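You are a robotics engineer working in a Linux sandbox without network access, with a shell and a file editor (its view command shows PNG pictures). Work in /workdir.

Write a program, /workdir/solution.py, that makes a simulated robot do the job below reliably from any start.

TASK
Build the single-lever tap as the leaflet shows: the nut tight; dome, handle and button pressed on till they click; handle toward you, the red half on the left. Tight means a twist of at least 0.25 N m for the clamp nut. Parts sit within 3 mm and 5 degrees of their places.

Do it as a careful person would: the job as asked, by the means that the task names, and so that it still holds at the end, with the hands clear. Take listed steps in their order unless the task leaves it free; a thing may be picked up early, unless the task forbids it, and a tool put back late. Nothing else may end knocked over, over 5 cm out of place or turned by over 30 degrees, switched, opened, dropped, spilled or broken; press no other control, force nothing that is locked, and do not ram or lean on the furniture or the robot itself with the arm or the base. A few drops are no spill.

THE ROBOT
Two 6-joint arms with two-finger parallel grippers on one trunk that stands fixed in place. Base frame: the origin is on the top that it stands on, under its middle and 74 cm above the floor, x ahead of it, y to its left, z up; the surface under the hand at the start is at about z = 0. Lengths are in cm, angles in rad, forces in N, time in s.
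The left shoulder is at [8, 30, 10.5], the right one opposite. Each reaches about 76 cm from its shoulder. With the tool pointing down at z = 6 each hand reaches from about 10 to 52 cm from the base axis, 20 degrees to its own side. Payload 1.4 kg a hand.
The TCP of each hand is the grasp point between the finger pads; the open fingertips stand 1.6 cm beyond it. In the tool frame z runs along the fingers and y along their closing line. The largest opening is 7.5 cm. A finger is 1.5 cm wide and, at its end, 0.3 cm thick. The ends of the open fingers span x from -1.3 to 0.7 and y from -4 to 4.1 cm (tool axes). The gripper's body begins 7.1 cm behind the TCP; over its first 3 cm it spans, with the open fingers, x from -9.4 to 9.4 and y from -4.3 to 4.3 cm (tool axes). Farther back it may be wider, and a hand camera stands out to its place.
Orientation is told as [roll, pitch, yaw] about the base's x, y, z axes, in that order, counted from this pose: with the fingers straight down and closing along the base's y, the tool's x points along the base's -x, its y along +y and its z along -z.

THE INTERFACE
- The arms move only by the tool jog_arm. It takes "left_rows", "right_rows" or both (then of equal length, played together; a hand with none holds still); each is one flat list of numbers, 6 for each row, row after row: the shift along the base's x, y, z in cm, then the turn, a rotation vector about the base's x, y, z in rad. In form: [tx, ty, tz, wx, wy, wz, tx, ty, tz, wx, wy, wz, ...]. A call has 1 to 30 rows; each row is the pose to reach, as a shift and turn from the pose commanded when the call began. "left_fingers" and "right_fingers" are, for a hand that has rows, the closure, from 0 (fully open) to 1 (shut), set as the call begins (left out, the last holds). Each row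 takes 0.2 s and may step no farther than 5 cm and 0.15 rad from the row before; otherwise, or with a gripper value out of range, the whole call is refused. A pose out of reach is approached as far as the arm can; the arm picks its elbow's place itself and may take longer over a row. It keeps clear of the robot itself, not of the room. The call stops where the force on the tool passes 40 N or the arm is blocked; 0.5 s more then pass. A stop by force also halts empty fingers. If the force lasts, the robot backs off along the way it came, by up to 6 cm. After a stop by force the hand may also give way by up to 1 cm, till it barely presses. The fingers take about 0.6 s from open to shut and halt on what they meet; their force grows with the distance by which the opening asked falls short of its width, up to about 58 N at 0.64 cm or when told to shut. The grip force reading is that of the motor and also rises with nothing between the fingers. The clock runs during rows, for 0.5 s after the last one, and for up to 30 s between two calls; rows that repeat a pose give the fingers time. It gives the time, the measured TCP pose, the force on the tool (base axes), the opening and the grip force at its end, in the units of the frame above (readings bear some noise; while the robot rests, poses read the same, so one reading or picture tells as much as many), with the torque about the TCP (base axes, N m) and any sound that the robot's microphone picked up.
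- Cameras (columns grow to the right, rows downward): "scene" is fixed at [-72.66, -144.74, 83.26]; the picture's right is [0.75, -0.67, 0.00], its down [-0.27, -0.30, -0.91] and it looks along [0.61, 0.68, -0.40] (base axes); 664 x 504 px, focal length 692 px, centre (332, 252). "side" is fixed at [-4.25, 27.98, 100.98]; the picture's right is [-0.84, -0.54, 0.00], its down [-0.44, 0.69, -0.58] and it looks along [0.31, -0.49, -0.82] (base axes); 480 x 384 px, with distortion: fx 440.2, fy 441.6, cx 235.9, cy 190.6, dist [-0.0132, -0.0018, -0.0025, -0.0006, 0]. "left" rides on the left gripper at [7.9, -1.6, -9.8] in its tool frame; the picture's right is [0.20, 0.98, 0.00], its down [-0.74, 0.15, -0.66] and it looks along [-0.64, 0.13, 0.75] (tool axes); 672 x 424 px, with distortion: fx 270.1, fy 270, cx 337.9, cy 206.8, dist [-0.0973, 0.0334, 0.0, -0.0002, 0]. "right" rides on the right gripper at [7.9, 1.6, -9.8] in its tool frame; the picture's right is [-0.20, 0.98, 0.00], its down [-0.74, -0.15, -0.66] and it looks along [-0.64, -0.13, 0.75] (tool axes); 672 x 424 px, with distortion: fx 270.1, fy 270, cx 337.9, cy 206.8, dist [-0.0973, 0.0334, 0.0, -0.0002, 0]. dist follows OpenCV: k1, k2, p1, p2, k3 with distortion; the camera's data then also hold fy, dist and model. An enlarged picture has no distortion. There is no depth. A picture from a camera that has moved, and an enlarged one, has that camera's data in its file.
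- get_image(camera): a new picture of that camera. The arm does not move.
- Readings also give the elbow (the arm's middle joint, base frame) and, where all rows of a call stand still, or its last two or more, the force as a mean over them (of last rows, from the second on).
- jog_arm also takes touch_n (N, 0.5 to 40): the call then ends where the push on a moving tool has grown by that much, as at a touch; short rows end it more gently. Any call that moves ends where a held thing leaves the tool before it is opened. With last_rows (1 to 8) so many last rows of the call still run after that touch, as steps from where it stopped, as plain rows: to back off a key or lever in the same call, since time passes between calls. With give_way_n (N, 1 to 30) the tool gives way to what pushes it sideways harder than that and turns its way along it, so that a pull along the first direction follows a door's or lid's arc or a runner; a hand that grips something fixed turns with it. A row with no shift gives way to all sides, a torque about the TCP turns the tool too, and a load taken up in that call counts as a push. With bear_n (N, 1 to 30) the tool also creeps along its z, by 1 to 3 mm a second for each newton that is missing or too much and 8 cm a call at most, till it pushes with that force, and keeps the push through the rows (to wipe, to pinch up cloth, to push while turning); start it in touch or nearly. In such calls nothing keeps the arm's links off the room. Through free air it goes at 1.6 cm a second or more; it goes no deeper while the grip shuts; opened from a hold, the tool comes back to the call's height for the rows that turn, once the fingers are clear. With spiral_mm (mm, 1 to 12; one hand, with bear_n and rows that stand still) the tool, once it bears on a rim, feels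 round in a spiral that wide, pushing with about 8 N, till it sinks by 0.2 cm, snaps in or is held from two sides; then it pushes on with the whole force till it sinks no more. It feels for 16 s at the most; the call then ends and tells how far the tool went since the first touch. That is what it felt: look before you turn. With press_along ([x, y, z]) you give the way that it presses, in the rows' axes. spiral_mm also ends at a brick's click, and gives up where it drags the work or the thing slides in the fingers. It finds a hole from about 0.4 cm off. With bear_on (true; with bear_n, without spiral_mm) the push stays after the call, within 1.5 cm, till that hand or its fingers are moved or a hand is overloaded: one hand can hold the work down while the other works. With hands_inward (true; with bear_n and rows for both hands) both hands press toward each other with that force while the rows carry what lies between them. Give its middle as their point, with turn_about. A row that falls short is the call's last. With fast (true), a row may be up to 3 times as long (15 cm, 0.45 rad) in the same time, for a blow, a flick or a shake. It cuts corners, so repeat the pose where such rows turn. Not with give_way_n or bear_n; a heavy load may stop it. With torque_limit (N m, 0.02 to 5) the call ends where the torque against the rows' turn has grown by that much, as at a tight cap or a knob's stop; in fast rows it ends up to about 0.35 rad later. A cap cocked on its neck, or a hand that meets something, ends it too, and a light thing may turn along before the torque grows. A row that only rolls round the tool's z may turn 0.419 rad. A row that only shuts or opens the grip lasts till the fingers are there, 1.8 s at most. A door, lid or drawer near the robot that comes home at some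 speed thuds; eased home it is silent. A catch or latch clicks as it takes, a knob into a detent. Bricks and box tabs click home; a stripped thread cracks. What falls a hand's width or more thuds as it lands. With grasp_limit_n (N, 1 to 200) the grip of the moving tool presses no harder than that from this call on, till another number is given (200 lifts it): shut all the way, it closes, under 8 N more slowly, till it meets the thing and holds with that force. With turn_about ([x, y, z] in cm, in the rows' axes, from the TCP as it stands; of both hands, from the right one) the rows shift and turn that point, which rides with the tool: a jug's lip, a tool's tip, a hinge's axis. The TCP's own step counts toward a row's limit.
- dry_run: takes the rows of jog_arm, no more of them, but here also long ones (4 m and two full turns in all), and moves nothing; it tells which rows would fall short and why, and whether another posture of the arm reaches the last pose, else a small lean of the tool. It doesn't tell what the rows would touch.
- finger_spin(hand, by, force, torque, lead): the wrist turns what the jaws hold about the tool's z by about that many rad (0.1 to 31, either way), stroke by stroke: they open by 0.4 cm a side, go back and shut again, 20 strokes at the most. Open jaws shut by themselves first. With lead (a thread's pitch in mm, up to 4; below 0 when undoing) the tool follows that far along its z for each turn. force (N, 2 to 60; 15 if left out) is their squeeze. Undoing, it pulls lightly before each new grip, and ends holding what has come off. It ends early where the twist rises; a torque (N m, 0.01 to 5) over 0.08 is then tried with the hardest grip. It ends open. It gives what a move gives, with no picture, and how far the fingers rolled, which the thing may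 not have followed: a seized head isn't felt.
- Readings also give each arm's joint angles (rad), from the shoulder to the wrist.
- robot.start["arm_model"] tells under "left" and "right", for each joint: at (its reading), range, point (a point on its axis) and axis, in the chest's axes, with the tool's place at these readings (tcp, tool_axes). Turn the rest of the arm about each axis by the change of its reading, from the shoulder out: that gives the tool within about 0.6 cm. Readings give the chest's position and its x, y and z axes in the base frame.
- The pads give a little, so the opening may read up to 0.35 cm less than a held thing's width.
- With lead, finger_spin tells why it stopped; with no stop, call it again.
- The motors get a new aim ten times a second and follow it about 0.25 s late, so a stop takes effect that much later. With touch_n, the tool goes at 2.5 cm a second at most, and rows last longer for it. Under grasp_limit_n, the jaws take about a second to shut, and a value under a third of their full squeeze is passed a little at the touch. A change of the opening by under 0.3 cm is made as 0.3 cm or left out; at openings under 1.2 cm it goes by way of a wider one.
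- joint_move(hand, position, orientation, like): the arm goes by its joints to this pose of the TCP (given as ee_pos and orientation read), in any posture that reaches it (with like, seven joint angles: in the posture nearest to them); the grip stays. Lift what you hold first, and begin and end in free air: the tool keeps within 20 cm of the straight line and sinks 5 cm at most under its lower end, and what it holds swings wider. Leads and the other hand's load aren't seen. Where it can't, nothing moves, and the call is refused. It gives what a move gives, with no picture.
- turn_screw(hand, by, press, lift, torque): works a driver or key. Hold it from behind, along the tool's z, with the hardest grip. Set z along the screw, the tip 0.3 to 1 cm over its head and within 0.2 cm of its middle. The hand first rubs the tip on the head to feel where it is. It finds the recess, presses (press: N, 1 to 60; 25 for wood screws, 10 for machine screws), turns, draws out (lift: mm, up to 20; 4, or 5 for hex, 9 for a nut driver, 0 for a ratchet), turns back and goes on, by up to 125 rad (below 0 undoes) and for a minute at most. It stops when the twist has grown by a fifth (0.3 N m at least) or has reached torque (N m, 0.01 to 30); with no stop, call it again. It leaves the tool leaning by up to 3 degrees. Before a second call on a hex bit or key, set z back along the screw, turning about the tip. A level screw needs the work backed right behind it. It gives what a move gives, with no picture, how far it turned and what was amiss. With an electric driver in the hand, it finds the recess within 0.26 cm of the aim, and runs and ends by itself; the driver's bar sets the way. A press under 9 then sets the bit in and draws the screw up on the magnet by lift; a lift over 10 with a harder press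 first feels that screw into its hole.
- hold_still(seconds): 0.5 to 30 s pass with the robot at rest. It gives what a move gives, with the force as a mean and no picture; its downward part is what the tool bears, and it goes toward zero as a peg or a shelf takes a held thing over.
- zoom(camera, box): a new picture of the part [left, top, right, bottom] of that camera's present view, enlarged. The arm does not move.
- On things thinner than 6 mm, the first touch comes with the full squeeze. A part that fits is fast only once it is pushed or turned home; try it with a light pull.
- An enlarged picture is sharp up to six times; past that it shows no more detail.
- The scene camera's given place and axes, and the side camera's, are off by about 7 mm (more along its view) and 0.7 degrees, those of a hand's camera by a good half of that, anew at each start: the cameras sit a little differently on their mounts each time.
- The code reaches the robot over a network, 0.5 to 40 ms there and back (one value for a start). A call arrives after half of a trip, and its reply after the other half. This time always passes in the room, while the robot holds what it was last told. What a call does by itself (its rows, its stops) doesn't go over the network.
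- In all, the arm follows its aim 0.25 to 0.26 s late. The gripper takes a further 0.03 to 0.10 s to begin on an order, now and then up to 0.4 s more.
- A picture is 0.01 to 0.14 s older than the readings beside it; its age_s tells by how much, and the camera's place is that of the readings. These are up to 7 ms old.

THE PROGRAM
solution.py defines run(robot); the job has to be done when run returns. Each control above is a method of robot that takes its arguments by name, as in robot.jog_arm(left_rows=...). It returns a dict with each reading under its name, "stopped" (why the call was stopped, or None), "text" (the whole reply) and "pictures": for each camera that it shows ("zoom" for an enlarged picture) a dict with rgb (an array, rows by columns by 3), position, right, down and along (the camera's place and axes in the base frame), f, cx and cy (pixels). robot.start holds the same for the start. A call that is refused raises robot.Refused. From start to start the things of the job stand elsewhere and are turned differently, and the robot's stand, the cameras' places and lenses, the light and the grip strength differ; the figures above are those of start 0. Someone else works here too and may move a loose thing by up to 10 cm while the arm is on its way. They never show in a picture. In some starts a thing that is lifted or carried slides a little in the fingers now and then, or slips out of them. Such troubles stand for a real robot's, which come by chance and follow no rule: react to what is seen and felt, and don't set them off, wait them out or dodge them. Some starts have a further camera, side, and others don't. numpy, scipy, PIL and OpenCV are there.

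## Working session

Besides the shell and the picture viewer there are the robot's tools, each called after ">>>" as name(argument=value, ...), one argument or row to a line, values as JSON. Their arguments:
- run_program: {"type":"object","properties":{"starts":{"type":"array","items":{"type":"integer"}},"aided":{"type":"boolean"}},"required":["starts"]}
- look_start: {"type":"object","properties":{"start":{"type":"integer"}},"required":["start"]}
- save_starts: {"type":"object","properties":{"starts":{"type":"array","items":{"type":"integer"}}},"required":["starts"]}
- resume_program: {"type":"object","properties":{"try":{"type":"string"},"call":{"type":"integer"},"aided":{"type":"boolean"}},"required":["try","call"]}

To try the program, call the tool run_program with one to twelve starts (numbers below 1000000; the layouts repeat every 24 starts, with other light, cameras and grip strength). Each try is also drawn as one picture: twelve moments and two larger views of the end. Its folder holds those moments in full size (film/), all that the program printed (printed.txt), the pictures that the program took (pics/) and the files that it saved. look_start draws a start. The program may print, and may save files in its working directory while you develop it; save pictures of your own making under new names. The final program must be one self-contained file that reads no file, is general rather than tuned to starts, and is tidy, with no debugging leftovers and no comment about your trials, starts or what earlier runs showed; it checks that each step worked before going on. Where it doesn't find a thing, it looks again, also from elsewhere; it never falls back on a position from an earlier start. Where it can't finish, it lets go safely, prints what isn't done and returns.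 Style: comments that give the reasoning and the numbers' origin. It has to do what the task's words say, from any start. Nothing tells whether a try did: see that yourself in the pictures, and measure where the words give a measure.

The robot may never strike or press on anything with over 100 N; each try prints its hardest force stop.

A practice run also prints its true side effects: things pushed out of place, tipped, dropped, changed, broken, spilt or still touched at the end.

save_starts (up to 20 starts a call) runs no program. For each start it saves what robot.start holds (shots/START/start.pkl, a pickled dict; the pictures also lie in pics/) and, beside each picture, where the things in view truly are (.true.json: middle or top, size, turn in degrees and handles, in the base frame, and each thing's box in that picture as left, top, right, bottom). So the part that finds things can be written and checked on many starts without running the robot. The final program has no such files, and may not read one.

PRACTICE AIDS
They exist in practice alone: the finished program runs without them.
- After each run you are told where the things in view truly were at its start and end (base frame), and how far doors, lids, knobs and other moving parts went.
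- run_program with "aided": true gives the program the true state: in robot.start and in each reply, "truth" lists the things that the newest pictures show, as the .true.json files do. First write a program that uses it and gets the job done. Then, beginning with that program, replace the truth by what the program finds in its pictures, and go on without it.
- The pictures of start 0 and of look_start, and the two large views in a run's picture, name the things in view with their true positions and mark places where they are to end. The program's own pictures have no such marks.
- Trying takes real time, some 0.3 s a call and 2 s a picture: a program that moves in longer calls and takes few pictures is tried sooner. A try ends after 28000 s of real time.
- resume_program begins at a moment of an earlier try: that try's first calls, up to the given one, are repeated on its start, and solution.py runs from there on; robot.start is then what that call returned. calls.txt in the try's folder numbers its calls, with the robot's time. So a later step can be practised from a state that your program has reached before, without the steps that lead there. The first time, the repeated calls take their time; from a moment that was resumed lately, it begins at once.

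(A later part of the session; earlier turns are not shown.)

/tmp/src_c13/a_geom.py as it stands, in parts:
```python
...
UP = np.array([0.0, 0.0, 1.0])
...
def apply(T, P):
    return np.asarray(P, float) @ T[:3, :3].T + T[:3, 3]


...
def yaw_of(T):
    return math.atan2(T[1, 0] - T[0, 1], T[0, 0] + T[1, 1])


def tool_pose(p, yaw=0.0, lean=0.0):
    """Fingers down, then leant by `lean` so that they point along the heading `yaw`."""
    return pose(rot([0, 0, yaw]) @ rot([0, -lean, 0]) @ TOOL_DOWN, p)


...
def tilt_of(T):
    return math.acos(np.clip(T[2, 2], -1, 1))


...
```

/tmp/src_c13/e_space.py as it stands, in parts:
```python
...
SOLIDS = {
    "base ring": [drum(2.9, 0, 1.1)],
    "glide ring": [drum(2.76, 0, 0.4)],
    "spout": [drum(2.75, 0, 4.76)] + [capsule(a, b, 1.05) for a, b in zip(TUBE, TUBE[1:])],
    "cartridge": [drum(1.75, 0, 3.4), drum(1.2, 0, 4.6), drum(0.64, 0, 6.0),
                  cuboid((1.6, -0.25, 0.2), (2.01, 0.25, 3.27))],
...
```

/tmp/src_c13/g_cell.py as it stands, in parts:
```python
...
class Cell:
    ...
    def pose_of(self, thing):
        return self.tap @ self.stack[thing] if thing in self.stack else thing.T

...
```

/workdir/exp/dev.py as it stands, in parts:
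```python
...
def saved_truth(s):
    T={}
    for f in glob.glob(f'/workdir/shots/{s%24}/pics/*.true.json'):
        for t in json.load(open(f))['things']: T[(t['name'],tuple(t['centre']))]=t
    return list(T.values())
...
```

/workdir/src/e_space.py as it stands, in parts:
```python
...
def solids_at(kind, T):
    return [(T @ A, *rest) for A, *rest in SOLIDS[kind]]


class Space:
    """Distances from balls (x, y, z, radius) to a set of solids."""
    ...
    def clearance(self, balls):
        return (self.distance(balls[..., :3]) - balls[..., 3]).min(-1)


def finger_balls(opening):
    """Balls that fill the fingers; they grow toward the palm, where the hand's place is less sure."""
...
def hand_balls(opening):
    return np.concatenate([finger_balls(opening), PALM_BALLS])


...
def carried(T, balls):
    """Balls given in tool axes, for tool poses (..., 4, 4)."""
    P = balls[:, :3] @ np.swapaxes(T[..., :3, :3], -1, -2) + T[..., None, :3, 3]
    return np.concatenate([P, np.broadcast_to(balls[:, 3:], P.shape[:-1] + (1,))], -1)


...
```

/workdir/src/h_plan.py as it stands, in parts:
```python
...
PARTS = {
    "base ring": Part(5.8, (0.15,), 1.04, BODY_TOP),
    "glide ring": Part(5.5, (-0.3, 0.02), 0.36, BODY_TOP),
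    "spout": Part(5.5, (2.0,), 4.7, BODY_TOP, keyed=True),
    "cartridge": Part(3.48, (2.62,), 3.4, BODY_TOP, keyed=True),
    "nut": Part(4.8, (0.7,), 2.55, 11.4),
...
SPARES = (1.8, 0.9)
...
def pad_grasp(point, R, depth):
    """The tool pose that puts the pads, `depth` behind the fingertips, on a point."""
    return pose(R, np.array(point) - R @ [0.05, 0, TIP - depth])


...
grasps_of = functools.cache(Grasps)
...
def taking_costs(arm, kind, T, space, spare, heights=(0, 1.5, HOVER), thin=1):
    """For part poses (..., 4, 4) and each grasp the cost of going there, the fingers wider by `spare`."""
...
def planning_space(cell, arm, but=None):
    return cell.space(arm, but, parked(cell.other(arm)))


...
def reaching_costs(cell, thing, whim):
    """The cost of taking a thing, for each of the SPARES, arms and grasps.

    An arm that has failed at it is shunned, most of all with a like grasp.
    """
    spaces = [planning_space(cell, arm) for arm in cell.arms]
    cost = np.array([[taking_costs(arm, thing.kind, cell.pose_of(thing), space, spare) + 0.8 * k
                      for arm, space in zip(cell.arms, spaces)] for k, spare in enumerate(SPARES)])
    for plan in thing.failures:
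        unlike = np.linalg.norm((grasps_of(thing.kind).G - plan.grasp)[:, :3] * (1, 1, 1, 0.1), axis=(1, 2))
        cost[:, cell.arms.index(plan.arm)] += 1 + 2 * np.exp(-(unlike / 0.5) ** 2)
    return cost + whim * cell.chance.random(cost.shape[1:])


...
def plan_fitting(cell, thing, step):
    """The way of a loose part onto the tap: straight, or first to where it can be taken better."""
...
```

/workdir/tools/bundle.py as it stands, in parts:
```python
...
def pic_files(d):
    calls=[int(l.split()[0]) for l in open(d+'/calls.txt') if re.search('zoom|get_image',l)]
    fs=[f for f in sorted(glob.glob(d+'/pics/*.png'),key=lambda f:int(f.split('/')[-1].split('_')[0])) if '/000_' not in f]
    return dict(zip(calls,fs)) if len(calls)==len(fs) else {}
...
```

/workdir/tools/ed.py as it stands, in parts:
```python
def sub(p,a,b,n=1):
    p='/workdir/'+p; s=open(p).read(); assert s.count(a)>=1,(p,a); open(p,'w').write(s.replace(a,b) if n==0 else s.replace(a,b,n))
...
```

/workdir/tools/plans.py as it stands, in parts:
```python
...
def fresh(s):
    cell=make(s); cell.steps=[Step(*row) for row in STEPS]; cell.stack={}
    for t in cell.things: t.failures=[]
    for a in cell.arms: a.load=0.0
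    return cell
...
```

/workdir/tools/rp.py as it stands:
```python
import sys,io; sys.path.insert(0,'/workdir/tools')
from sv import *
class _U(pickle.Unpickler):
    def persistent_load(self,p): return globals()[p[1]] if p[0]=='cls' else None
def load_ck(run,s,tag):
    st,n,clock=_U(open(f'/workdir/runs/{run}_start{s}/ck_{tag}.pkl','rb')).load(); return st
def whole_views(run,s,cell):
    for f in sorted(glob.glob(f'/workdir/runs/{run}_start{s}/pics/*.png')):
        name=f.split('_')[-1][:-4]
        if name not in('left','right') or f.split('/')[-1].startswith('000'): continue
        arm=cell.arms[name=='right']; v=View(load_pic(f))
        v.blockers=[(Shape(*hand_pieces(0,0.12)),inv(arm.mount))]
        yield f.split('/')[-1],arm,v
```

```bash
cd /workdir; cat > /tmp/t.py <<'EOF'
import sys; sys.path.insert(0,'/workdir/tools')
from plans import *
for k in ('base ring','glide ring'):
    g=grasps_of(k); w=g.width<2; print(k,len(g.G),w.sum(),sorted(set(np.round([tilt_of(-G) for G in g.G[w]],2))))
    own=Space(SOLIDS[k])
    part=PARTS[k]; wall, depth = part.width / 2 - 1.95, 0.3 * part.top
    for lean in (-0.24,0,0.24,0.48):
        G=pad_grasp((0,(part.width-wall)/2,0.15+depth+0.53*abs(math.sin(lean))),tool_pose(UP,0,lean)[:3,:3],depth)
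        print(lean,[own.clearance(carried(G,hand_balls(wall+s))).round(2) for s in (0,0.9,1.8)])
EOF
python /tmp/t.py; python tools/plans.py 7
```

```text
base ring 1152 96 [np.float64(0.24), np.float64(0.48)]
-0.24 [np.float64(-0.15), np.float64(-0.11), np.float64(0.06)]
0 [np.float64(-0.01), np.float64(0.2), np.float64(0.36)]
0.24 [np.float64(0.0), np.float64(0.44), np.float64(0.8)]
0.48 [np.float64(0.01), np.float64(0.46), np.float64(0.81)]
glide ring 720 144 [np.float64(0.0), np.float64(0.24), np.float64(0.48)]
-0.24 [np.float64(0.0), np.float64(0.41), np.float64(0.6)]
0 [np.float64(-0.0), np.float64(0.45), np.float64(0.82)]
0.24 [np.float64(0.0), np.float64(0.45), np.float64(0.9)]
0.48 [np.float64(0.03), np.float64(0.46), np.float64(0.91)]
7 11s base:r4.8(0.48)>[52,-46 tip 0.00 r0]r1.2(0.36) glid:r1.4(0.36) spou:r1.1(0.70) glid:r1.9(0.48) cart:r1.3(0.36) nut:r1.3(0.48) dome:r4.7(0.79)>[48,-40 tip 0.00 r0]r1.2(0.36) hand:r1.5(0.36) butt:r3.2(0.36)
```

```bash
cd /workdir; grep -n -A22 "GRIP glide" runs/036_start39/out.txt | cut -c1-220 | head -90; grep -n "TRUE ribbed" runs/036_start39/out.txt | head
```

```text
107:[76 98s] GRIP glide ring right cost 1.4 final lean 0.36 open 7.3 at [16.21  4.91] target [0.   0.   2.9  2.62]
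108-[78 105s]   steady [ 0.17  0.03  0.16  0.13 -0.23 -0.09]
109-[79 105s] located glide ring off 0.15 [16.06  4.86  1.63]
110-[79 105s]    TRUE glide ring [15.5, 13.4, 1.8] yaw 12.0 tilt 0 [1.6, 2.0]
111-[79 105s]    TRUE glide ring [17.3, 4.6, 1.8] yaw 12.0 tilt 0 [1.6, 2.0]
112-[80 108s]   steady [-0.05 -0.05 -0.   -0.03  0.18  0.05]
113-[81 111s]   steady [-0.07 -0.04 -0.06  0.04  0.13 -0.16]
114-[82 113s] gripped True 5.37 57.4 [1.33 0.23 1.92 0.55 1.71 0.29] [-0.03 -0.06 -0.05  0.04  0.14 -0.1 ]
115-[83 116s]   steady [-0.13 -0.05 -0.21  0.05  0.22 -0.08]
116-[84 116s]    fit glide ring score 0.64 n 547 surprise 2 [ 0.07  0.1   0.15  0.19  0.19 -0.07]  o40
117-[84 116s]    fit glide ring score 0.63 n 546 surprise 0 [ 0.08  0.11  0.15  0.2   0.17 -0.07]  o41
118-[84 116s]    TRUE glide ring [14.7, 13.3, 1.8] yaw 19.0 tilt 0 [1.6, 2.0]
119-[84 116s]    TRUE glide ring [17.2, 4.7, 6.6] yaw 14.0 tilt 0 [6.4, 6.8]
120-[84 116s] APPROACH glide ring
121-[86 120s]    fit glide ring score 0.68 n 546 surprise 2 [ 0.13  0.06  0.14  0.23 -0.02  0.  ]  o42
122-[86 120s]    fit glide ring score 0.67 n 548 surprise 0 [ 0.14  0.06  0.13  0.24 -0.07 -0.9 ]  o43
123-[86 120s]    TRUE glide ring [14.7, 13.3, 1.8] yaw 19.0 tilt 0 [1.6, 2.0]
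124-[86 120s]    TRUE glide ring [37.0, -15.3, 14.5] yaw -12.0 tilt 0 [14.3, 14.7]
125-[87 120s]    fit tap score 0.89 n 612 surprise 5 [-0.1  -0.02 -0.14 -0.13  0.17 -0.03]  o44
126-[88 124s]   steady [-0.06  0.05  0.03 -0.14  0.05  0.04]
127-[89 124s]    fit glide ring score 0.68 n 546 surprise 2 [ 0.13  0.07  0.14  0.41  0.05 -0.03]  o45
128-[89 124s]    fit glide ring score 0.70 n 549 surprise 1 [ 0.15  0.07  0.13  0.42 -0.   -0.39]  o46
129-[89 124s]    fit tap score 0.89 n 608 surprise 3 [-0.07 -0.   -0.08 -0.05  0.16  0.03]  o47
--
300:[203 387s] GRIP glide ring right cost 1.7 final lean 0.24 open 7.3 at [13.44 13.81] target [0.   0.   8.14 2.36]
301-[205 393s]   steady [-0.15 -0.19 -0.29 -0.63 -0.16 -0.04]
302-[206 393s] located glide ring off 0.13 [13.33 13.73  1.62]
303-[206 393s]    TRUE glide ring [14.7, 13.3, 1.8] yaw 19.0 tilt 0 [1.6, 2.0]
304-[206 393s]    TRUE glide ring [37.0, -15.5, 3.1] yaw -12.0 tilt 0 [2.9, 3.3]
305-[207 396s]   steady [-0.01  0.08 -0.08 -0.29  0.17  0.09]
306-[208 399s]   steady [-0.06  0.02  0.13 -0.12  0.23  0.01]
307-[209 401s] gripped True 5.33 59.1 [1.42 0.63 1.3  0.87 1.64 0.16] [ 0.   -0.    0.14  0.09  0.31  0.15]
308-[210 404s]   steady [-0.03  0.1  -0.03 -0.19  0.4   0.18]
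309-[211 404s]    fit glide ring score 0.66 n 637 surprise 4 [-0.09 -0.25  0.08  0.33  0.26  0.08]  o81
310-[211 404s]    fit glide ring score 0.65 n 636 surprise 1 [-0.1  -0.26  0.1   0.2   0.33 -0.12]  o82
311-[211 404s]    TRUE glide ring [14.5, 13.2, 6.8] yaw 19.0 tilt 0 [6.5, 7.0]
312-[211 404s]    TRUE glide ring [37.0, -15.5, 3.1] yaw -12.0 tilt 0 [2.9, 3.3]
313-[211 404s] APPROACH glide ring
314-[213 409s]    fit glide ring score 0.80 n 638 surprise 4 [-0.25 -0.07  0.07  0.47 -0.   -0.11]  o83
315-[213 409s]    TRUE glide ring [37.2, -15.3, 14.7] yaw -36.0 tilt 1 [14.5, 15.0]
316-[213 409s]    TRUE glide ring [37.0, -15.5, 3.1] yaw -12.0 tilt 0 [2.9, 3.3]
317-[214 409s]    fit tap score 0.84 n 617 surprise 3 [-0.07 -0.09 -0.1  -0.14  0.16 -0.06]  o84
318-[215 412s]   steady [-0.02 -0.02  0.09 -0.37 -0.14 -0.04]
319-[216 412s]    fit glide ring score 0.77 n 637 surprise 3 [-0.25 -0.07  0.08  0.31 -0.15 -0.03]  o85
320-[216 412s]    fit tap score 0.77 n 862 surprise 7 [-0.05  0.06 -0.14 -0.06  0.21  0.02]  o86
321-[216 412s]   see z 12.03 [-0.01 -0.1  -0.48 -0.49  0.01] F [0.3, 0.1, -1.0] M [0.04, 0.0, 0.03] op 5.33
322-[216 412s] done approach True
```

```bash
cd /workdir; python - <<'EOF'
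import sys; sys.path.insert(0,'/workdir/tools')
from rp import *
for s in (39,40):
    print(s)
    for t in saved_truth(s):
        if 'glide' in t['name'] or 'ribbed' in t['name']: print('  ',t['name'],t['centre'],t['yaw'],t['foot_top_z'])
    for p in ('p2','p3','p4','p5'):
        c=load_ck('036',s,p)['cell']
        for t in c.things:
            if t.kind in('ribbed board','glide ring') and t not in c.stack: print(p,t.kind,t.T[:3,3],'yaw %.1f'%math.degrees(yaw_of(t.T)),'q %.2f blur %.2f'%(t.quality,t.blur))
EOF
cat runs/036_start39/printed.txt | tail -30 | cut -c1-250
```

```text
39
   glide ring [15.5, 13.4, 1.8] 12.0 [1.6, 2.0]
   glide ring [17.3, 4.6, 1.8] 12.0 [1.6, 2.0]
   ribbed board [16.4, 9.0, 0.8] -78.0 [0.0, 1.6]
p2 glide ring [15.885  4.541  1.6  ] yaw -3.2 q 0.86 blur 0.55
p2 ribbed board [15.212  9.136  0.   ] yaw 101.0 q 0.86 blur 0.19
p2 glide ring [14.076 13.469  1.6  ] yaw 1.9 q 0.88 blur 0.53
p3 ribbed board [15.372  9.422  0.   ] yaw 100.6 q 0.86 blur 0.19
p3 glide ring [14.548 14.037  1.6  ] yaw 1.4 q 0.88 blur 0.21
p4 ribbed board [14.735  9.219  0.   ] yaw 110.7 q 0.86 blur 0.17
p4 glide ring [14.447 14.096  1.6  ] yaw 1.4 q 0.88 blur 0.21
p5 ribbed board [14.898  9.573  0.   ] yaw 111.1 q 0.86 blur 0.24
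40
   glide ring [14.7, 18.2, 1.8] 33.0 [1.6, 2.0]
   glide ring [19.5, 10.6, 1.8] 33.0 [1.6, 2.0]
   ribbed board [17.1, 14.4, 0.8] -57.0 [0.0, 1.6]
p2 glide ring [19.432 10.861  1.6  ] yaw -1.7 q 0.79 blur 0.39
p2 ribbed board [17.02  14.697  0.   ] yaw 122.5 q 0.71 blur 0.27
p2 glide ring [14.521 18.416  1.6  ] yaw -2.2 q 0.77 blur 0.39
p3 ribbed board [16.945 14.678  0.   ] yaw 122.6 q 0.71 blur 0.16
p3 glide ring [14.476 18.666  1.6  ] yaw -1.3 q 0.77 blur 0.17
p4 ribbed board [16.558 14.777  0.   ] yaw 123.1 q 0.71 blur 0.16
p4 glide ring [14.054 18.744  1.6  ] yaw -0.8 q 0.77 blur 0.17
p5 ribbed board [16.535 14.697  0.   ] yaw 128.4 q 0.71 blur 0.29
nut: the nut isn't where it was
nut: the nut isn't where it was
nut: the nut isn't where it was
handle: stopped in row 9 (right hand): the held thing left the tool; the commanded pose is now the measured one
The tap is built.
```

```bash
cd /workdir; cat > /tmp/e.py <<'EOF'
import sys; sys.path.insert(0,'tools')
from ed import *
p='src/h_plan.py'
sub(p,'''    An arm that has failed at it is shunned, most of all with a like grasp.
    """
    spaces = [planning_space(cell, arm) for arm in cell.arms]
    cost = np.array([[taking_costs(arm, thing.kind, cell.pose_of(thing), space, spare) + 0.8 * k
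                      for arm, space in zip(cell.arms, spaces)] for k, spare in enumerate(SPARES)])
''','''    The fingers have to get round it, and must meet nothing else as they shut: a push on a rib would
    turn its board. An arm that has failed at it is shunned, most of all with a like grasp.
    """
    T = cell.pose_of(thing)
    wide = [[taking_costs(arm, thing.kind, T, planning_space(cell, arm), spare) for arm in cell.arms]
            for spare in SPARES]
    shut = [taking_costs(arm, thing.kind, T, planning_space(cell, arm, thing), 0, (0,)) for arm in cell.arms]
    cost = np.maximum(wide, shut) + np.reshape((0, 0.8), (2, 1, 1))
''')
EOF
python /tmp/e.py; cat > /tmp/t.py <<'EOF'
import sys; sys.path.insert(0,'/workdir/tools')
from plans import *
for s in range(24):
    cell=fresh(s); board=[t for t in cell.things if t.kind=='ribbed board'][0]; out=[]
    for t in cell.things:
        if t.kind!='glide ring': continue
        p=plan_fitting(cell,t,cell.steps[1]); T=t.T@p.grasp
        th=math.degrees(math.acos(abs(T[:3,1]@board.T[:3,0])))
        low=apply(T,finger_balls(5.5)[:,:3])[:,2].min()-0.13-1.6
        gap_=Space(solids_at('ribbed board',board.T)).clearance(carried(T,finger_balls(p.width)))
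        out.append('%s %.1f %s w %.1f theta %.0f low %.2f gap %.2f lean %.2f'%(p.arm.name[0],p.cost,'VIA' if p.target is None else '',p.width,th,low,gap_,tilt_of(-T)))
    print(s,' | '.join(out),flush=True)
EOF
python /tmp/t.py
```

```text
0 r 2.6  w 5.5 theta 2 low -0.26 gap 0.18 lean 0.36 | r 1.3  w 5.5 theta 30 low -0.26 gap 0.53 lean 0.36
1 l 1.1  w 5.5 theta 30 low -0.26 gap 0.53 lean 0.36 | l 1.2  w 5.5 theta 15 low -0.26 gap 0.53 lean 0.24
2 l 1.2  w 5.5 theta 30 low -0.25 gap 0.54 lean 0.48 | l 1.1  w 5.5 theta 30 low -0.26 gap 0.49 lean 0.36
3 l 1.4  w 5.5 theta 30 low -0.25 gap 0.54 lean 0.60 | l 1.1  w 5.5 theta 30 low -0.26 gap 0.53 lean 0.36
4 l 1.1  w 5.5 theta 31 low -0.26 gap 0.48 lean 0.36 | l 1.2  w 5.5 theta 30 low -0.25 gap 0.46 lean 0.48
5 l 1.3  w 5.5 theta 6 low -0.26 gap 0.53 lean 0.36 | r 1.9  w 5.5 theta 39 low -0.25 gap 0.26 lean 0.60
6 l 1.1  w 5.5 theta 30 low -0.26 gap 0.53 lean 0.36 | l 1.1  w 5.5 theta 30 low -0.26 gap 0.53 lean 0.36
7 r 1.9  w 5.5 theta 90 low -0.25 gap 0.24 lean 0.48 | r 1.1  w 5.5 theta 0 low -0.26 gap 0.53 lean 0.36
8 l 1.1  w 5.5 theta 15 low -0.26 gap 0.53 lean 0.36 | l 1.1  w 5.5 theta 16 low -0.26 gap 0.53 lean 0.36
9 l 1.1  w 5.5 theta 30 low -0.26 gap 0.53 lean 0.36 | l 1.1  w 5.5 theta 30 low -0.26 gap 0.53 lean 0.36
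10 l 1.2  w 5.5 theta 30 low -0.26 gap 0.53 lean 0.36 | l 1.1  w 5.5 theta 30 low -0.26 gap 0.53 lean 0.36
11 r 1.2  w 5.5 theta 30 low -0.26 gap 0.53 lean 0.36 | r 1.1  w 5.5 theta 30 low -0.26 gap 0.53 lean 0.36
12 l 1.5  w 5.5 theta 23 low -0.25 gap 0.54 lean 0.60 | l 1.2  w 5.5 theta 22 low -0.26 gap 0.53 lean 0.36
13 l 1.2  w 5.5 theta 15 low -0.26 gap 0.53 lean 0.36 | l 1.1  w 5.5 theta 30 low -0.26 gap 0.53 lean 0.36
14 r 2.1  w 5.5 theta 59 low -0.25 gap 0.27 lean 0.60 | r 1.7  w 5.5 theta 59 low -0.25 gap 0.23 lean 0.48
15 r 1.6  w 5.5 theta 27 low -0.26 gap 0.53 lean 0.24 | r 1.3  w 5.5 theta 33 low -0.26 gap 0.43 lean 0.24
16 r 1.2  w 5.5 theta 15 low -0.26 gap 0.53 lean 0.36 | r 1.1  w 5.5 theta 30 low -0.26 gap 0.53 lean 0.36
17 l 1.2  w 5.5 theta 29 low -0.25 gap 0.54 lean 0.48 | l 1.1  w 5.5 theta 26 low -0.26 gap 0.53 lean 0.36
18 l 7.4  w 5.5 theta 36 low 0.07 gap 0.25 lean 0.72 | l 6.3  w 5.5 theta 52 low 0.06 gap 0.53 lean 0.95
19 l 1.2  w 5.5 theta 23 low -0.26 gap 0.53 lean 0.36 | l 1.2  w 5.5 theta 22 low -0.26 gap 0.53 lean 0.36
20 l 1.2  w 5.5 theta 21 low -0.26 gap 0.53 lean 0.36 | l 1.1  w 5.5 theta 22 low -0.26 gap 0.53 lean 0.36
21 l 2.3  w 5.5 theta 8 low -0.27 gap 0.52 lean 0.15 | l 1.2  w 5.5 theta 7 low -0.26 gap 0.53 lean 0.36
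22 l 1.2  w 5.5 theta 30 low -0.26 gap 0.53 lean 0.36 | l 1.2  w 5.5 theta 30 low -0.26 gap 0.53 lean 0.36
23 r 2.9  w 5.5 theta 30 low -0.26 gap 0.45 lean 0.82 | r 1.2  w 5.5 theta 30 low -0.25 gap 0.52 lean 0.48
```

```bash
cd /workdir; awk '/===== advance nut/,/GRIP nut/' runs/036_start39/out.txt | cut -c1-200 | grep -v "offers" | head -90
```

```text
[250 474s] ===== advance nut
[250 474s] plan nut right cost 1.3 final lean 0.48 open 6.6 at [ 49.97 -16.56] target [-0.    0.    9.2   3.14]
[250 474s] plan nut right cost 1.3 final lean 0.48 open 6.6 at [ 49.97 -16.56] target [-0.    0.    9.2   3.14]
[251 477s] view nut right [ 43.11 -18.7   15.03] lean 0.27
[252 477s] SCAN right [ 0.3   0.38  1.24  1.17  1.57 -0.01] missing [] o102
[253 477s] SETBACK the nut isn't where it was
[253 477s] SURVEY ['nut']
[256 481s]    fit nut score 0.90 n 486 surprise 2 [ 0.07  0.05 -0.05 -0.    0.22 -9.64] col 0.78 share 1.00 EX q 0.88 range 49 off 1.6 yaw 72 o103
[257 481s]    fit nut score 0.64 n 497 surprise 0 [ 0.09  0.03 -0.01  0.01 -0.01  3.43] col 0.77 share 1.00 EX q 0.63 range 48 off 1.7 yaw 85 o104
[257 481s] SCAN right [-0.   -0.44  1.78  1.46  1.57 -0.01] missing [] o105
[257 481s] plan nut right cost 2.6 final lean 0.60 open 6.6 at [ 49.83 -16.57] target [0.   0.   9.2  2.36]
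[257 481s] plan nut right cost 2.7 final lean 0.48 open 6.6 at [ 49.83 -16.57] target [-0.   -0.    9.2   2.36]
[258 486s] view nut right [ 45.03 -21.34  15.1 ] lean 0.32
[259 486s] SCAN right [ 0.2   0.48  1.08  1.3   1.35 -0.66] missing [] o106
[260 486s] SETBACK the nut isn't where it was
[260 486s] SURVEY ['nut']
[263 490s]    fit nut score 0.85 n 484 surprise 2 [-0.15 -0.04 -0.03 -0.04  0.2   8.8 ] col 0.78 share 1.00 EX q 0.83 range 49 off 1.8 yaw 90 o107
[264 490s]    fit nut score 0.64 n 490 surprise 1 [-0.07 -0.04 -0.02 -0.    0.05  5.87] col 0.77 share 1.00 EX q 0.62 range 48 off 1.9 yaw 88 o108
[264 490s] SCAN right [-0.   -0.44  1.78  1.46  1.57 -0.01] missing [] o109
[264 490s] plan nut right cost 3.8 final lean 0.48 open 6.6 at [ 49.61 -16.67] target [-0.    0.    9.2  -1.83]
[264 490s] plan nut right cost 3.7 final lean 0.48 open 6.6 at [ 49.61 -16.67] target [-0.    0.    9.2  -1.83]
[265 494s] view nut right [ 42.09 -16.36  13.48] lean 0.03
[266 494s] SCAN right [0.34 0.62 0.94 1.46 1.61 0.34] missing [] o110
[267 494s] SETBACK the nut isn't where it was
[267 494s] SURVEY ['nut']
[270 498s]    fit nut score 0.89 n 487 surprise 2 [ 0.28  0.13 -0.07 -0.01  0.28  2.83] col 0.79 share 1.00 EX q 0.88 range 50 off 1.5 yaw 85 o111
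[271 498s]    fit nut score 0.39 n 359 surprise 3 [-0.26  2.65  0.    0.04 -0.    3.04] col 0.40 share 0.85 EX q 0.09 range 47 off 3.6 yaw -7 o112
[271 498s] SCAN right [ 0.   -0.44  1.78  1.47  1.58  0.01] missing [] o113
[271 498s] plan nut left cost 4.5 VIA lean 0.82 open 6.6 at [ 49.94 -16.52] target 
[271 498s] plan nut left cost 4.8 VIA lean 0.82 open 6.6 at [ 49.94 -16.52] target 
[273 531s] view nut left [42.57 -8.91 13.47] lean 0.54
[274 531s] SCAN left [0.8  0.79 0.74 1.03 1.55 0.01] missing [] o114
[275 531s] located nut off 0.67 [ 49.63 -16.48  -0.03]
[275 531s]    TRUE clamp nut [51.4, -16.3, 1.3] yaw 8.0 tilt 0 [0.0, 2.6]
[275 531s] plan nut left cost 4.9 VIA lean 0.82 open 6.6 at [ 49.63 -16.48] target 
[275 531s] GRIP nut left cost 4.9 VIA lean 0.82 open 6.6 at [ 49.63 -16.48] target 
```

```bash
cd /workdir; sed -n 1,40p tools/bundle.py; cat src/j_survey.py
```

```text
"""in-hand pictures of a kind, with the pose in camera axes"""
import sys,re; sys.path.insert(0,'/workdir/tools')
from rp import *
def pic_files(d):
    calls=[int(l.split()[0]) for l in open(d+'/calls.txt') if re.search('zoom|get_image',l)]
    fs=[f for f in sorted(glob.glob(d+'/pics/*.png'),key=lambda f:int(f.split('/')[-1].split('_')[0])) if '/000_' not in f]
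    return dict(zip(calls,fs)) if len(calls)==len(fs) else {}
def in_hand_views(kind,runs,per=3):
    out=[]
    for d in runs:
        run,s=d.split('/')[-1].split('_start')
        try: cell=load_ck(run,s,'p1')['cell']; W=[json.loads(l) for l in open(d+'/weigh.txt')]
        except Exception: continue
        P=pic_files(d)
        L=open(d+'/out.txt').read().splitlines(); got=[]; g=None
        for i,l in enumerate(L):
            n=int(l[1:].split()[0]) if l.startswith('[') else 0
            if 'gripped True' in l: g=n; op=float(l.split()[4])
            if 'LET_GO' in l or 'SETBACK' in l: g=None
            if g and 'fit %s score'%kind in l and not any(n==x[0] for x in got):
                w=[w for w in W if w['kind']==kind and w['n']>g]
                if w: got.append((n,g,op,w[0]))
        for g in sorted({x[1] for x in got}):
            for n,_,op,w in [x for x in got if x[1]==g][:per]:
                if n not in P: continue
                arm=cell.arms[w['arm']=='right']; v=View(load_pic(P[n]),arm.mount)
                v.blockers=[(Shape(*hand_pieces(op,0.12)),inv(arm.mount))]
                out.append(dict(name=f'{run}_{s}_{n}',grip=f'{run}_{s}_{g}',view=v,T=np.array(w['in_hand']),op=op,arm=w['arm']))
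    return out
def draw(view,shape,T,spacing=4):
    im=view.rgb.copy(); e=view.edge_points(shape,T,spacing)
    im=cv2.resize(im,None,fx=2,fy=2,interpolation=cv2.INTER_CUBIC)
    for (u,v),s in zip(e['uv'],e['strong']): cv2.circle(im,(int((2*u+0.5)*16),int((2*v+0.5)*16)),14,(255,0,255) if s else (0,255,0),-1,cv2.LINE_AA,4)
    return im
def edge_ids(view,shape,T,spacing):
    """edge_points plus the vertex pair and share of each point"""
    e=view.edge_points(shape,T,spacing)
    if len(e['P'])==0: return e
    A,B=shape.vertices[shape.edges[:,0]],shape.vertices[shape.edges[:,1]]
    d=B-A; t=np.clip(((e['P'][:,None]-A)*d).sum(2)/np.maximum((d*d).sum(1),1e-12),0,1)
# ------------------------------------------------------------- looking around
# Large things first: once they are explained, their pieces can't pass for small ones.
STAGES = [("tap",), ("peg board", "ribbed board"), ("spout",), ("glide ring",),
          ("base ring", "nut", "dome", "handle", "cartridge", "button")]


def freedom_of(kind, shift=1.5):
    """How far a thing may be from its guessed rest; the spout may lie on other things."""
    if kind == "spout":
        return spread((shift, shift, 0.6), 0.08, 0.12)
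    return spread((shift, shift, 0.03), 0.004, 0.15)


def rated(sight, kind, fit, share=0.75):
    """Gives a fit its quality: mainly from its edges, less for wrong colours or if less than `share` of it shows."""
    # Wood before wood and chrome that mirrors the table leave some edges faint even in a right fit.
    edges = fit.score / {"ribbed board": 0.85, "dome": 0.92, "spout": 0.92}.get(kind, 1) * min(fit.count / 40, 1)
    fit.kind, fit.colour = kind, sight.agreement(kind, fit.T)
    colours = ramp(fit.colour, 0.35, 0.5) * (0.8 + 0.2 * ramp(fit.colour, 0.5, 0.8))
    fit.quality = edges * min(fit.share / share, 1) * colours - 0.004 * fit.surprise
    if norm(fit.T[:3, 3] - sight.view.eye) > 65:
        # From so far a tube or a rib is a few pixels, and a nearer look may overrule this one.
        fit.quality = min(fit.quality, Thing.SURE - 0.03)
    return fit


def variants(kind, T, freedom):
    """Poses near T from which a fit would not get to each other by itself."""
    if kind == "tap":
        return [T @ flat_pose(0, 0, 0, a) for a in np.arange(12) * math.pi / 12]
    if kind == "spout":
        # The tube is striped by what it mirrors, so its turn is tried in steps of 0.5 cm at the nose.
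        slopes = np.arange(-2, 3) * 0.05 if freedom[3, 3] > 0.05 ** 2 else [0]
        return [nudged(T, np.r_[0, 0, 0, slope * unit(np.cross(UP, T[:3, 0])) + turn * UP])
                for slope in slopes for turn in np.arange(-4, 5) * 0.03]
    return [T]


def offers(cell, arm, sight, kind, rests):
    """The two best fits of a kind in a whole picture, or three where two are to be found."""
    fits = [rated(sight, kind, refine([sight.view], shape_of(kind, 24), T, cell.doubt(arm, T, freedom_of(kind)),
                                      (10, 7, 5, 3, 2)))
            for rest in range(rests) for T in sight.candidates(kind, rest, 3)]
    fits = [fit for fit in fits if fit.quality * ramp(fit.colour, 0.1, 0.7) > (0.3 if kind == "tap" else 0.42)]
    return sorted(fits, key=lambda fit: -fit.quality * fit.colour)[:2 + (kind == "glide ring")]


def colour_match(view, maps, shape, T):
    """The sum of the evidence (-1 to 1) at the shown points of a shape's painted faces, and their number."""
    P, face = shape.surface_points(shape.radius / 22)
    A = inv(view.T) @ T
    C, material = apply(A, P), shape.material[face]
    shown = shape.facing(inv(A)[:3, 3])[face] & np.isin(material, (BRASS, WOOD, BLUE, RED, YELLOW))
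    shown &= view.inside(view.pixels(C))
    shown[shown] = ~view.hidden(C[shown], [(shape, A), *view.blockers])
    u, v = np.round(view.pixels(C[shown])).astype(int).T
    # The cartridge's rib is small and all that tells its turn, so it counts threefold.
    return sum((2 * maps[m][v, u] - 1)[material[shown] == m].sum() * (3 if m == YELLOW else 1)
               for m in set(material[shown])), len(u)


def examine(cell, arm, kind, T, others, freedom):
    """Fits a thing in an enlarged picture. Colours tell how the cartridge and the button are turned.

    The cartridge's stem is square, so with its rib hidden a `rival` turn may fit as well as the one at T.
    """
    shape = shape_of(kind)
    view = arm.look(apply(T, shape.middle), shape.radius + 1.5)
    view.blockers += [(other, inv(view.T) @ B) for other, B in others]
    doubt = cell.doubt(arm, T, freedom)
    fit = search(view, shape, variants(kind, T, freedom), doubt, keep=3)
    if fit.score < 0.55:
        # Seen at a slant, a thing that lies a little nearer or farther has another outline.
        away = unit((T[:3, 3] - view.eye) * (1, 1, 0))
        fit = fit.or_better(search(view, shape, [shifted(T, d * away) for d in (-2, -1, 1, 2)], doubt))
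        T = T if kind == "spout" else fit.prior
    fits = [fit]
    if kind in ("cartridge", "button"):
        maps, turns = colour_maps(view), [flat_pose(0, 0, 0, a) for a in np.arange(36) * math.pi / 18]
        match = np.array([total - count for total, count in
                          (colour_match(view, maps, shape_of(kind, 24), fit.T @ turn) for turn in turns)])
        likely = [turns[k] for k in np.argsort(-match)[:16] if match[k] >= match.max() - 12]
        fits = [refine([view], shape, fit.T @ turn, cell.doubt(arm, T @ turn, freedom), (10, 7, 5, 3, 2),
                       prior=T @ turn) for turn in likely]
    fit = max(fits, key=lambda f: f.score - 0.08 * (norm(gap(f.T, T)[3:]) > 0.6))
    fit.rival = any(f.score > fit.score - 0.08 and norm(gap(f.T, fit.T)[3:]) > 0.6 for f in fits)
    fit.view = view
    return fit


def blur(cell, arm, T):
    """By how many cm the arm's errors may misplace a thing at T beside the tap: twice their deviation."""
    return 2 * math.sqrt(cell.doubt(arm, T, 0, cell.tap_found).diagonal()[:3].max())


def read_leaflet(cell, arm, sight):
    """The leaflet stands behind the tap and faces whoever works here: that gives the tap's front.
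    The wall is behind the leaflet, and the tap's board is clamped square to it."""
    leaflet, view, shape = cell.leaflet, sight.view, shape_of("leaflet", 24)
    if not leaflet.sure or blur(cell, arm, leaflet.T) < leaflet.blur - 0.3:
        planes = [cell.tap @ flat_pose(0, 0, 0, side + turn) @ pose(p=(-back, 0, 0))
                  for side in (0, math.pi)[:2 - leaflet.sure] for turn in np.arange(-4, 5) * 0.05
                  for back in np.arange(8, 44, 1.5)]
        match = match_print(view, planes)
        standing, freedom = at_rest("leaflet", match.T), freedom_of("leaflet", 3)
        fit = refine([view], shape, match.T, cell.doubt(arm, standing, freedom), (8, 6, 4, 3, 2), prior=standing)
        # The print alone matches by 0.5 to 0.9, anything else by less than 0.45 and without the edges.
        if match.score + 0.2 * fit.score > 0.58 + 0.2 * leaflet.sure:
            leaflet.T = at_rest("leaflet", cell.learn(arm, view, fit, freedom) if fit.score > 0.7 else fit.T)
            leaflet.quality, leaflet.blur = 1.0, blur(cell, arm, leaflet.T) + 2 * (1 - fit.score)
            cell.calibration.x[-1] += math.pi * (cell.tap[:3, 0] @ leaflet.T[:3, 0] < 0)
            # Its stand is 19.3 cm deep; cable ducts stand out from the wall some 3 cm farther.
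            rear = apply(inv(cell.tap) @ leaflet.T, [(-19.3, -21, 0), (-19.3, 21, 0)])[:, 0].min()
            cell.walls = [cuboid((rear - 100, -200, -10), (rear + 3, 200, 200), cell.tap)]
    if leaflet.sure:
        sight.explain(shape, leaflet.T)


def check_known(cell, arm, sight):
    """Explains the things that are where they were; one whose place is bare counts as lost."""
    view = sight.view
    if cell.tap_found:
        shape, others = cell.tap_shapes()
        fit = search(view, shape, [cell.tap], cell.doubt(arm, cell.tap, CLAMPED, True), others)
        total, count = colour_match(view, colour_maps(view), shape, fit.T)
        if fit.score > 0.6 and fit.count > 80 and fit.surprise < 30 and total > 0.3 * count > 25:
            cell.learn(arm, view, fit, CLAMPED, True)
        for body in [(shape, cell.tap), *others]:
            sight.explain(*body)
        read_leaflet(cell, arm, sight)
    for thing in sorted(cell.loose(cell.leaflet), key=lambda t: -shape_of(t.kind, 24).radius):
        shape = shape_of(thing.kind, 24)
        middle = apply(inv(view.T) @ thing.T, shape.middle)
        if not thing.sure or not view.inside(view.pixels(middle), -view.f * shape.radius / max(middle[2], 5)):
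            continue
        doubt = cell.doubt(arm, thing.T, freedom_of(thing.kind, max(thing.blur, 0.6)))
        # A corner is enough to tell how near a known board is to its neighbours.
        fit = rated(sight, thing.kind, search(view, shape, [thing.T], doubt, keep=1), 0.75 if thing.kind in PARTS else 0.15)
        now = blur(cell, arm, thing.T)
        if fit.quality > 0.5:
            sight.explain(shape, fit.T)
            if fit.quality > Thing.SURE and now < thing.blur + 0.2 and norm(middle) < 25 + 4 * shape.radius:
                thing.T, thing.blur = at_rest(thing.kind, fit.T), now
        elif norm(middle) < 45 and now < 2 and sight.agreement(thing.kind, thing.T) < 0.3:
            thing.quality = 0.0
        else:
            sight.explain(shape, thing.T)


def scan(cell, arm):
    """Takes a picture where the arm stands, and places all that it shows of the missing things."""
    sight = Sight(arm.look())
    check_known(cell, arm, sight)
    for stage in STAGES:
        missing = [thing for thing in cell.things if not thing.sure and thing.kind in stage]
        rests = {thing.kind: (UNLIKE if cell.disturbed else USUAL)[thing.kind] for thing in missing}
        if stage == ("tap",) and not cell.tap_found:
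            rests = {"tap": 1}
        before, others = sight.view.T, sight.explained()
        fits = [rated(sight, kind, examine(cell, arm, kind, at_rest(kind, offer.T), others, freedom_of(kind)))
                for kind in rests for offer in offers(cell, arm, sight, kind, rests[kind])]
        for fit in sorted(fits, key=lambda fit: -fit.quality):
            T = sight.view.T @ inv(before) @ fit.T
            same = [t for t in cell.loose() if t.kind == fit.kind and norm(gap(t.T, T)[:3]) < 3.5]
            thing = min((t for t in same or missing if t in missing and t.kind == fit.kind),
                        key=lambda t: t.quality, default=None)
            sure = fit.quality >= Thing.SURE
            if thing is None:
                wanted = fit.kind == "tap" and sure and not cell.tap_found
            else:
                wanted = sure or fit.quality > 0.5 and all(norm(T[:3, 3] - p) > 4 for p in thing.refuted)
            if not wanted or sight.agreement(fit.kind, T) < 0.8 * fit.colour:
                continue
            if sure and sight.view.T is before and stage in STAGES[:2]:
                T = cell.learn(arm, fit.view, fit, freedom_of(fit.kind))
                sight.view.T = fit.view.T
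            if thing is None:
                cell.calibration.set_tap(arm, T)
                cell.tap_found = True
            else:
                missing.remove(thing)
                if fit.quality > thing.quality:
                    thing.T, thing.quality, thing.blur = at_rest(fit.kind, T), fit.quality, blur(cell, arm, T)
            sight.explain(shape_of(fit.kind, 24), T)
            if thing is None:
                read_leaflet(cell, arm, sight)
    return sight.view


def stance(arm, heading, out, height, lean):
    q = arm.kin.inverse(tool_pose((arm.kin.base[0] + out, arm.kin.base[1], height), 0, lean))[0]
    return np.r_[heading, q[1:]]


def outlooks(cell, arm, centre):
    """Postures to look from. Till the wall is known the arm stays drawn in and turns only inward."""
    headings = np.arange(-2.1 if cell.walls else 0, 2.5, 0.3)
    qs = [stance(arm, h, *s) for h in headings for s in ((17, 21.5, 0.33), (16, 16.8, 0.05))]
    if cell.walls:
        bearing = math.atan2(*(centre[:2] - arm.kin.base)[::-1])
        for turn, back in itertools.product((-1.2, -0.6, 0, 0.6, 1.2), (0, 10, 20)):
            place = flat_pose(*centre[:2], 20, bearing + turn) @ pose(p=(-back, 0, 0))
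            q, margin = arm.kin.inverse(tool_pose(place[:3, 3], bearing + turn, 0.1))
            qs += [q] * int(margin > 0.05)
    qs = np.array(qs)
    return qs[room(arm, qs, hand_balls(0), cell.space(arm)) > 2.5]


def shown_by(arm, q, spots, space):
    """How well the camera shows each spot from a posture, 0 to 1.

    The shut fingers hide a wedge, and what stands in the space hides what lies behind it.
    """
    camera = arm.true_pose(q) @ arm.mount
    C = apply(inv(camera), spots)
    x, y = (C[:, :2] / np.maximum(C[:, 2:], 1)).T
    shown = (np.abs(x) < 1.1) & (np.abs(y) < 0.66) & (np.abs(x) > 0.08 + 0.6 * (y + 0.05)) | (
        (np.abs(x) < 0.5) & (y > -0.66) & (y < -0.25))
    sight_lines = spots[shown, None] + unit(camera[:3, 3] - spots[shown])[:, None] * np.arange(3, 19, 3)[:, None]
    shown[shown] = space.distance(sight_lines).min(1) > 1
    return shown * ramp(np.linalg.norm(C, axis=1), 85, 30)


def survey(cell, wanted, tries):
    """Looks from wherever most of the unseen table shows, till the wanted things are found."""
    spots = np.stack(np.meshgrid(np.arange(-18, 90, 4.0), np.arange(-90, 91, 4.0), [1.0]), -1).reshape(-1, 3)
    unseen, used = np.ones(len(spots)), []
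    for count in range(tries):
        # What lies partly under something else never scores well, so the bar sinks as the search goes on.
        missing = [thing for thing in wanted if thing.quality < max(0.64 - 0.02 * max(count - 2, 0), 0.5)]
        if cell.tap_found and not missing:
            break
        gone = [thing.T[:3, 3] for thing in missing if thing.T is not None]
        # The parts lie round the tap; a moved or dropped one lies near where it was.
        centre, reach = (gone[0], 12) if gone else (cell.tap[:3, 3], 28) if cell.tap_found else ((35, 0, 0), 50)
        worth = unseen / (1 + (np.linalg.norm(spots - centre, axis=1) / (reach + 3 * count)) ** 4)
        worth *= Space(cell.walls).distance(spots) > 0 if cell.walls else 1
        space = cell.space(but=missing[0] if gone else None)
        choices = [((worth * shown_by(arm, q, spots, space)).sum() / (1 + 0.2 * norm(q - arm.read_angles())), arm, q)
                   for arm in cell.arms if arm.held is None for q in outlooks(cell, arm, centre)
                   if not any(arm is a and norm(q - p) < 0.1 for a, p in used)]
        if not choices:
            break
        _, arm, q = max(choices, key=lambda choice: choice[0])
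        used.append((arm, q))
        try:
            travel(arm, q, opening=0)
        except Setback:
            continue
        cell.disturbed |= count >= 8
        view = scan(cell, arm)
        C = apply(inv(view.T), spots)
        C[:, 2] = np.maximum(C[:, 2], 1)
        unseen *= 1 - 0.8 * shown_by(arm, q, spots, space) * ~view.hidden(C, view.blockers)


def wake_up(cell):
    """Draws both hands up and in without turning the arms, which is safe whatever stands about."""
    for arm in cell.arms:
        if arm.fit_mount(cell.robot.start["pictures"][arm.name]) < 0.6:
            arm.fit_mount(cell.call("get_image", camera=arm.name)["pictures"][arm.name])
        up = arm.kin.inverse(shifted(arm.read_pose(), (-1.5, 0, 4)))[0]
        arm.run(path_through(arm, [arm.aim, up, tucked(arm, up[0])], 3.2)[0], opening=0)
    for arm in cell.arms:
        scan(cell, arm)
```

```bash
cd /workdir; cat > /tmp/t.py <<'EOF'
import sys; sys.path.insert(0,'/workdir/tools')
from bundle import *
P=pic_files('/workdir/runs/036_start39')
ims=[cv2.imread(P[n]) for n in (252,253,260,267,256,275)]
ims=[cv2.resize(i,(560,353)) for i in ims]
cv2.imwrite('/tmp/m.png',np.vstack([np.hstack(ims[:3]),np.hstack(ims[3:])]))
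print([P[n] for n in (252,253,260,267)])
EOF
python /tmp/t.py
```

```text
['/workdir/runs/036_start39/pics/293_right.png', '/workdir/runs/036_start39/pics/294_zoom.png', '/workdir/runs/036_start39/pics/302_zoom.png', '/workdir/runs/036_start39/pics/309_zoom.png']
```

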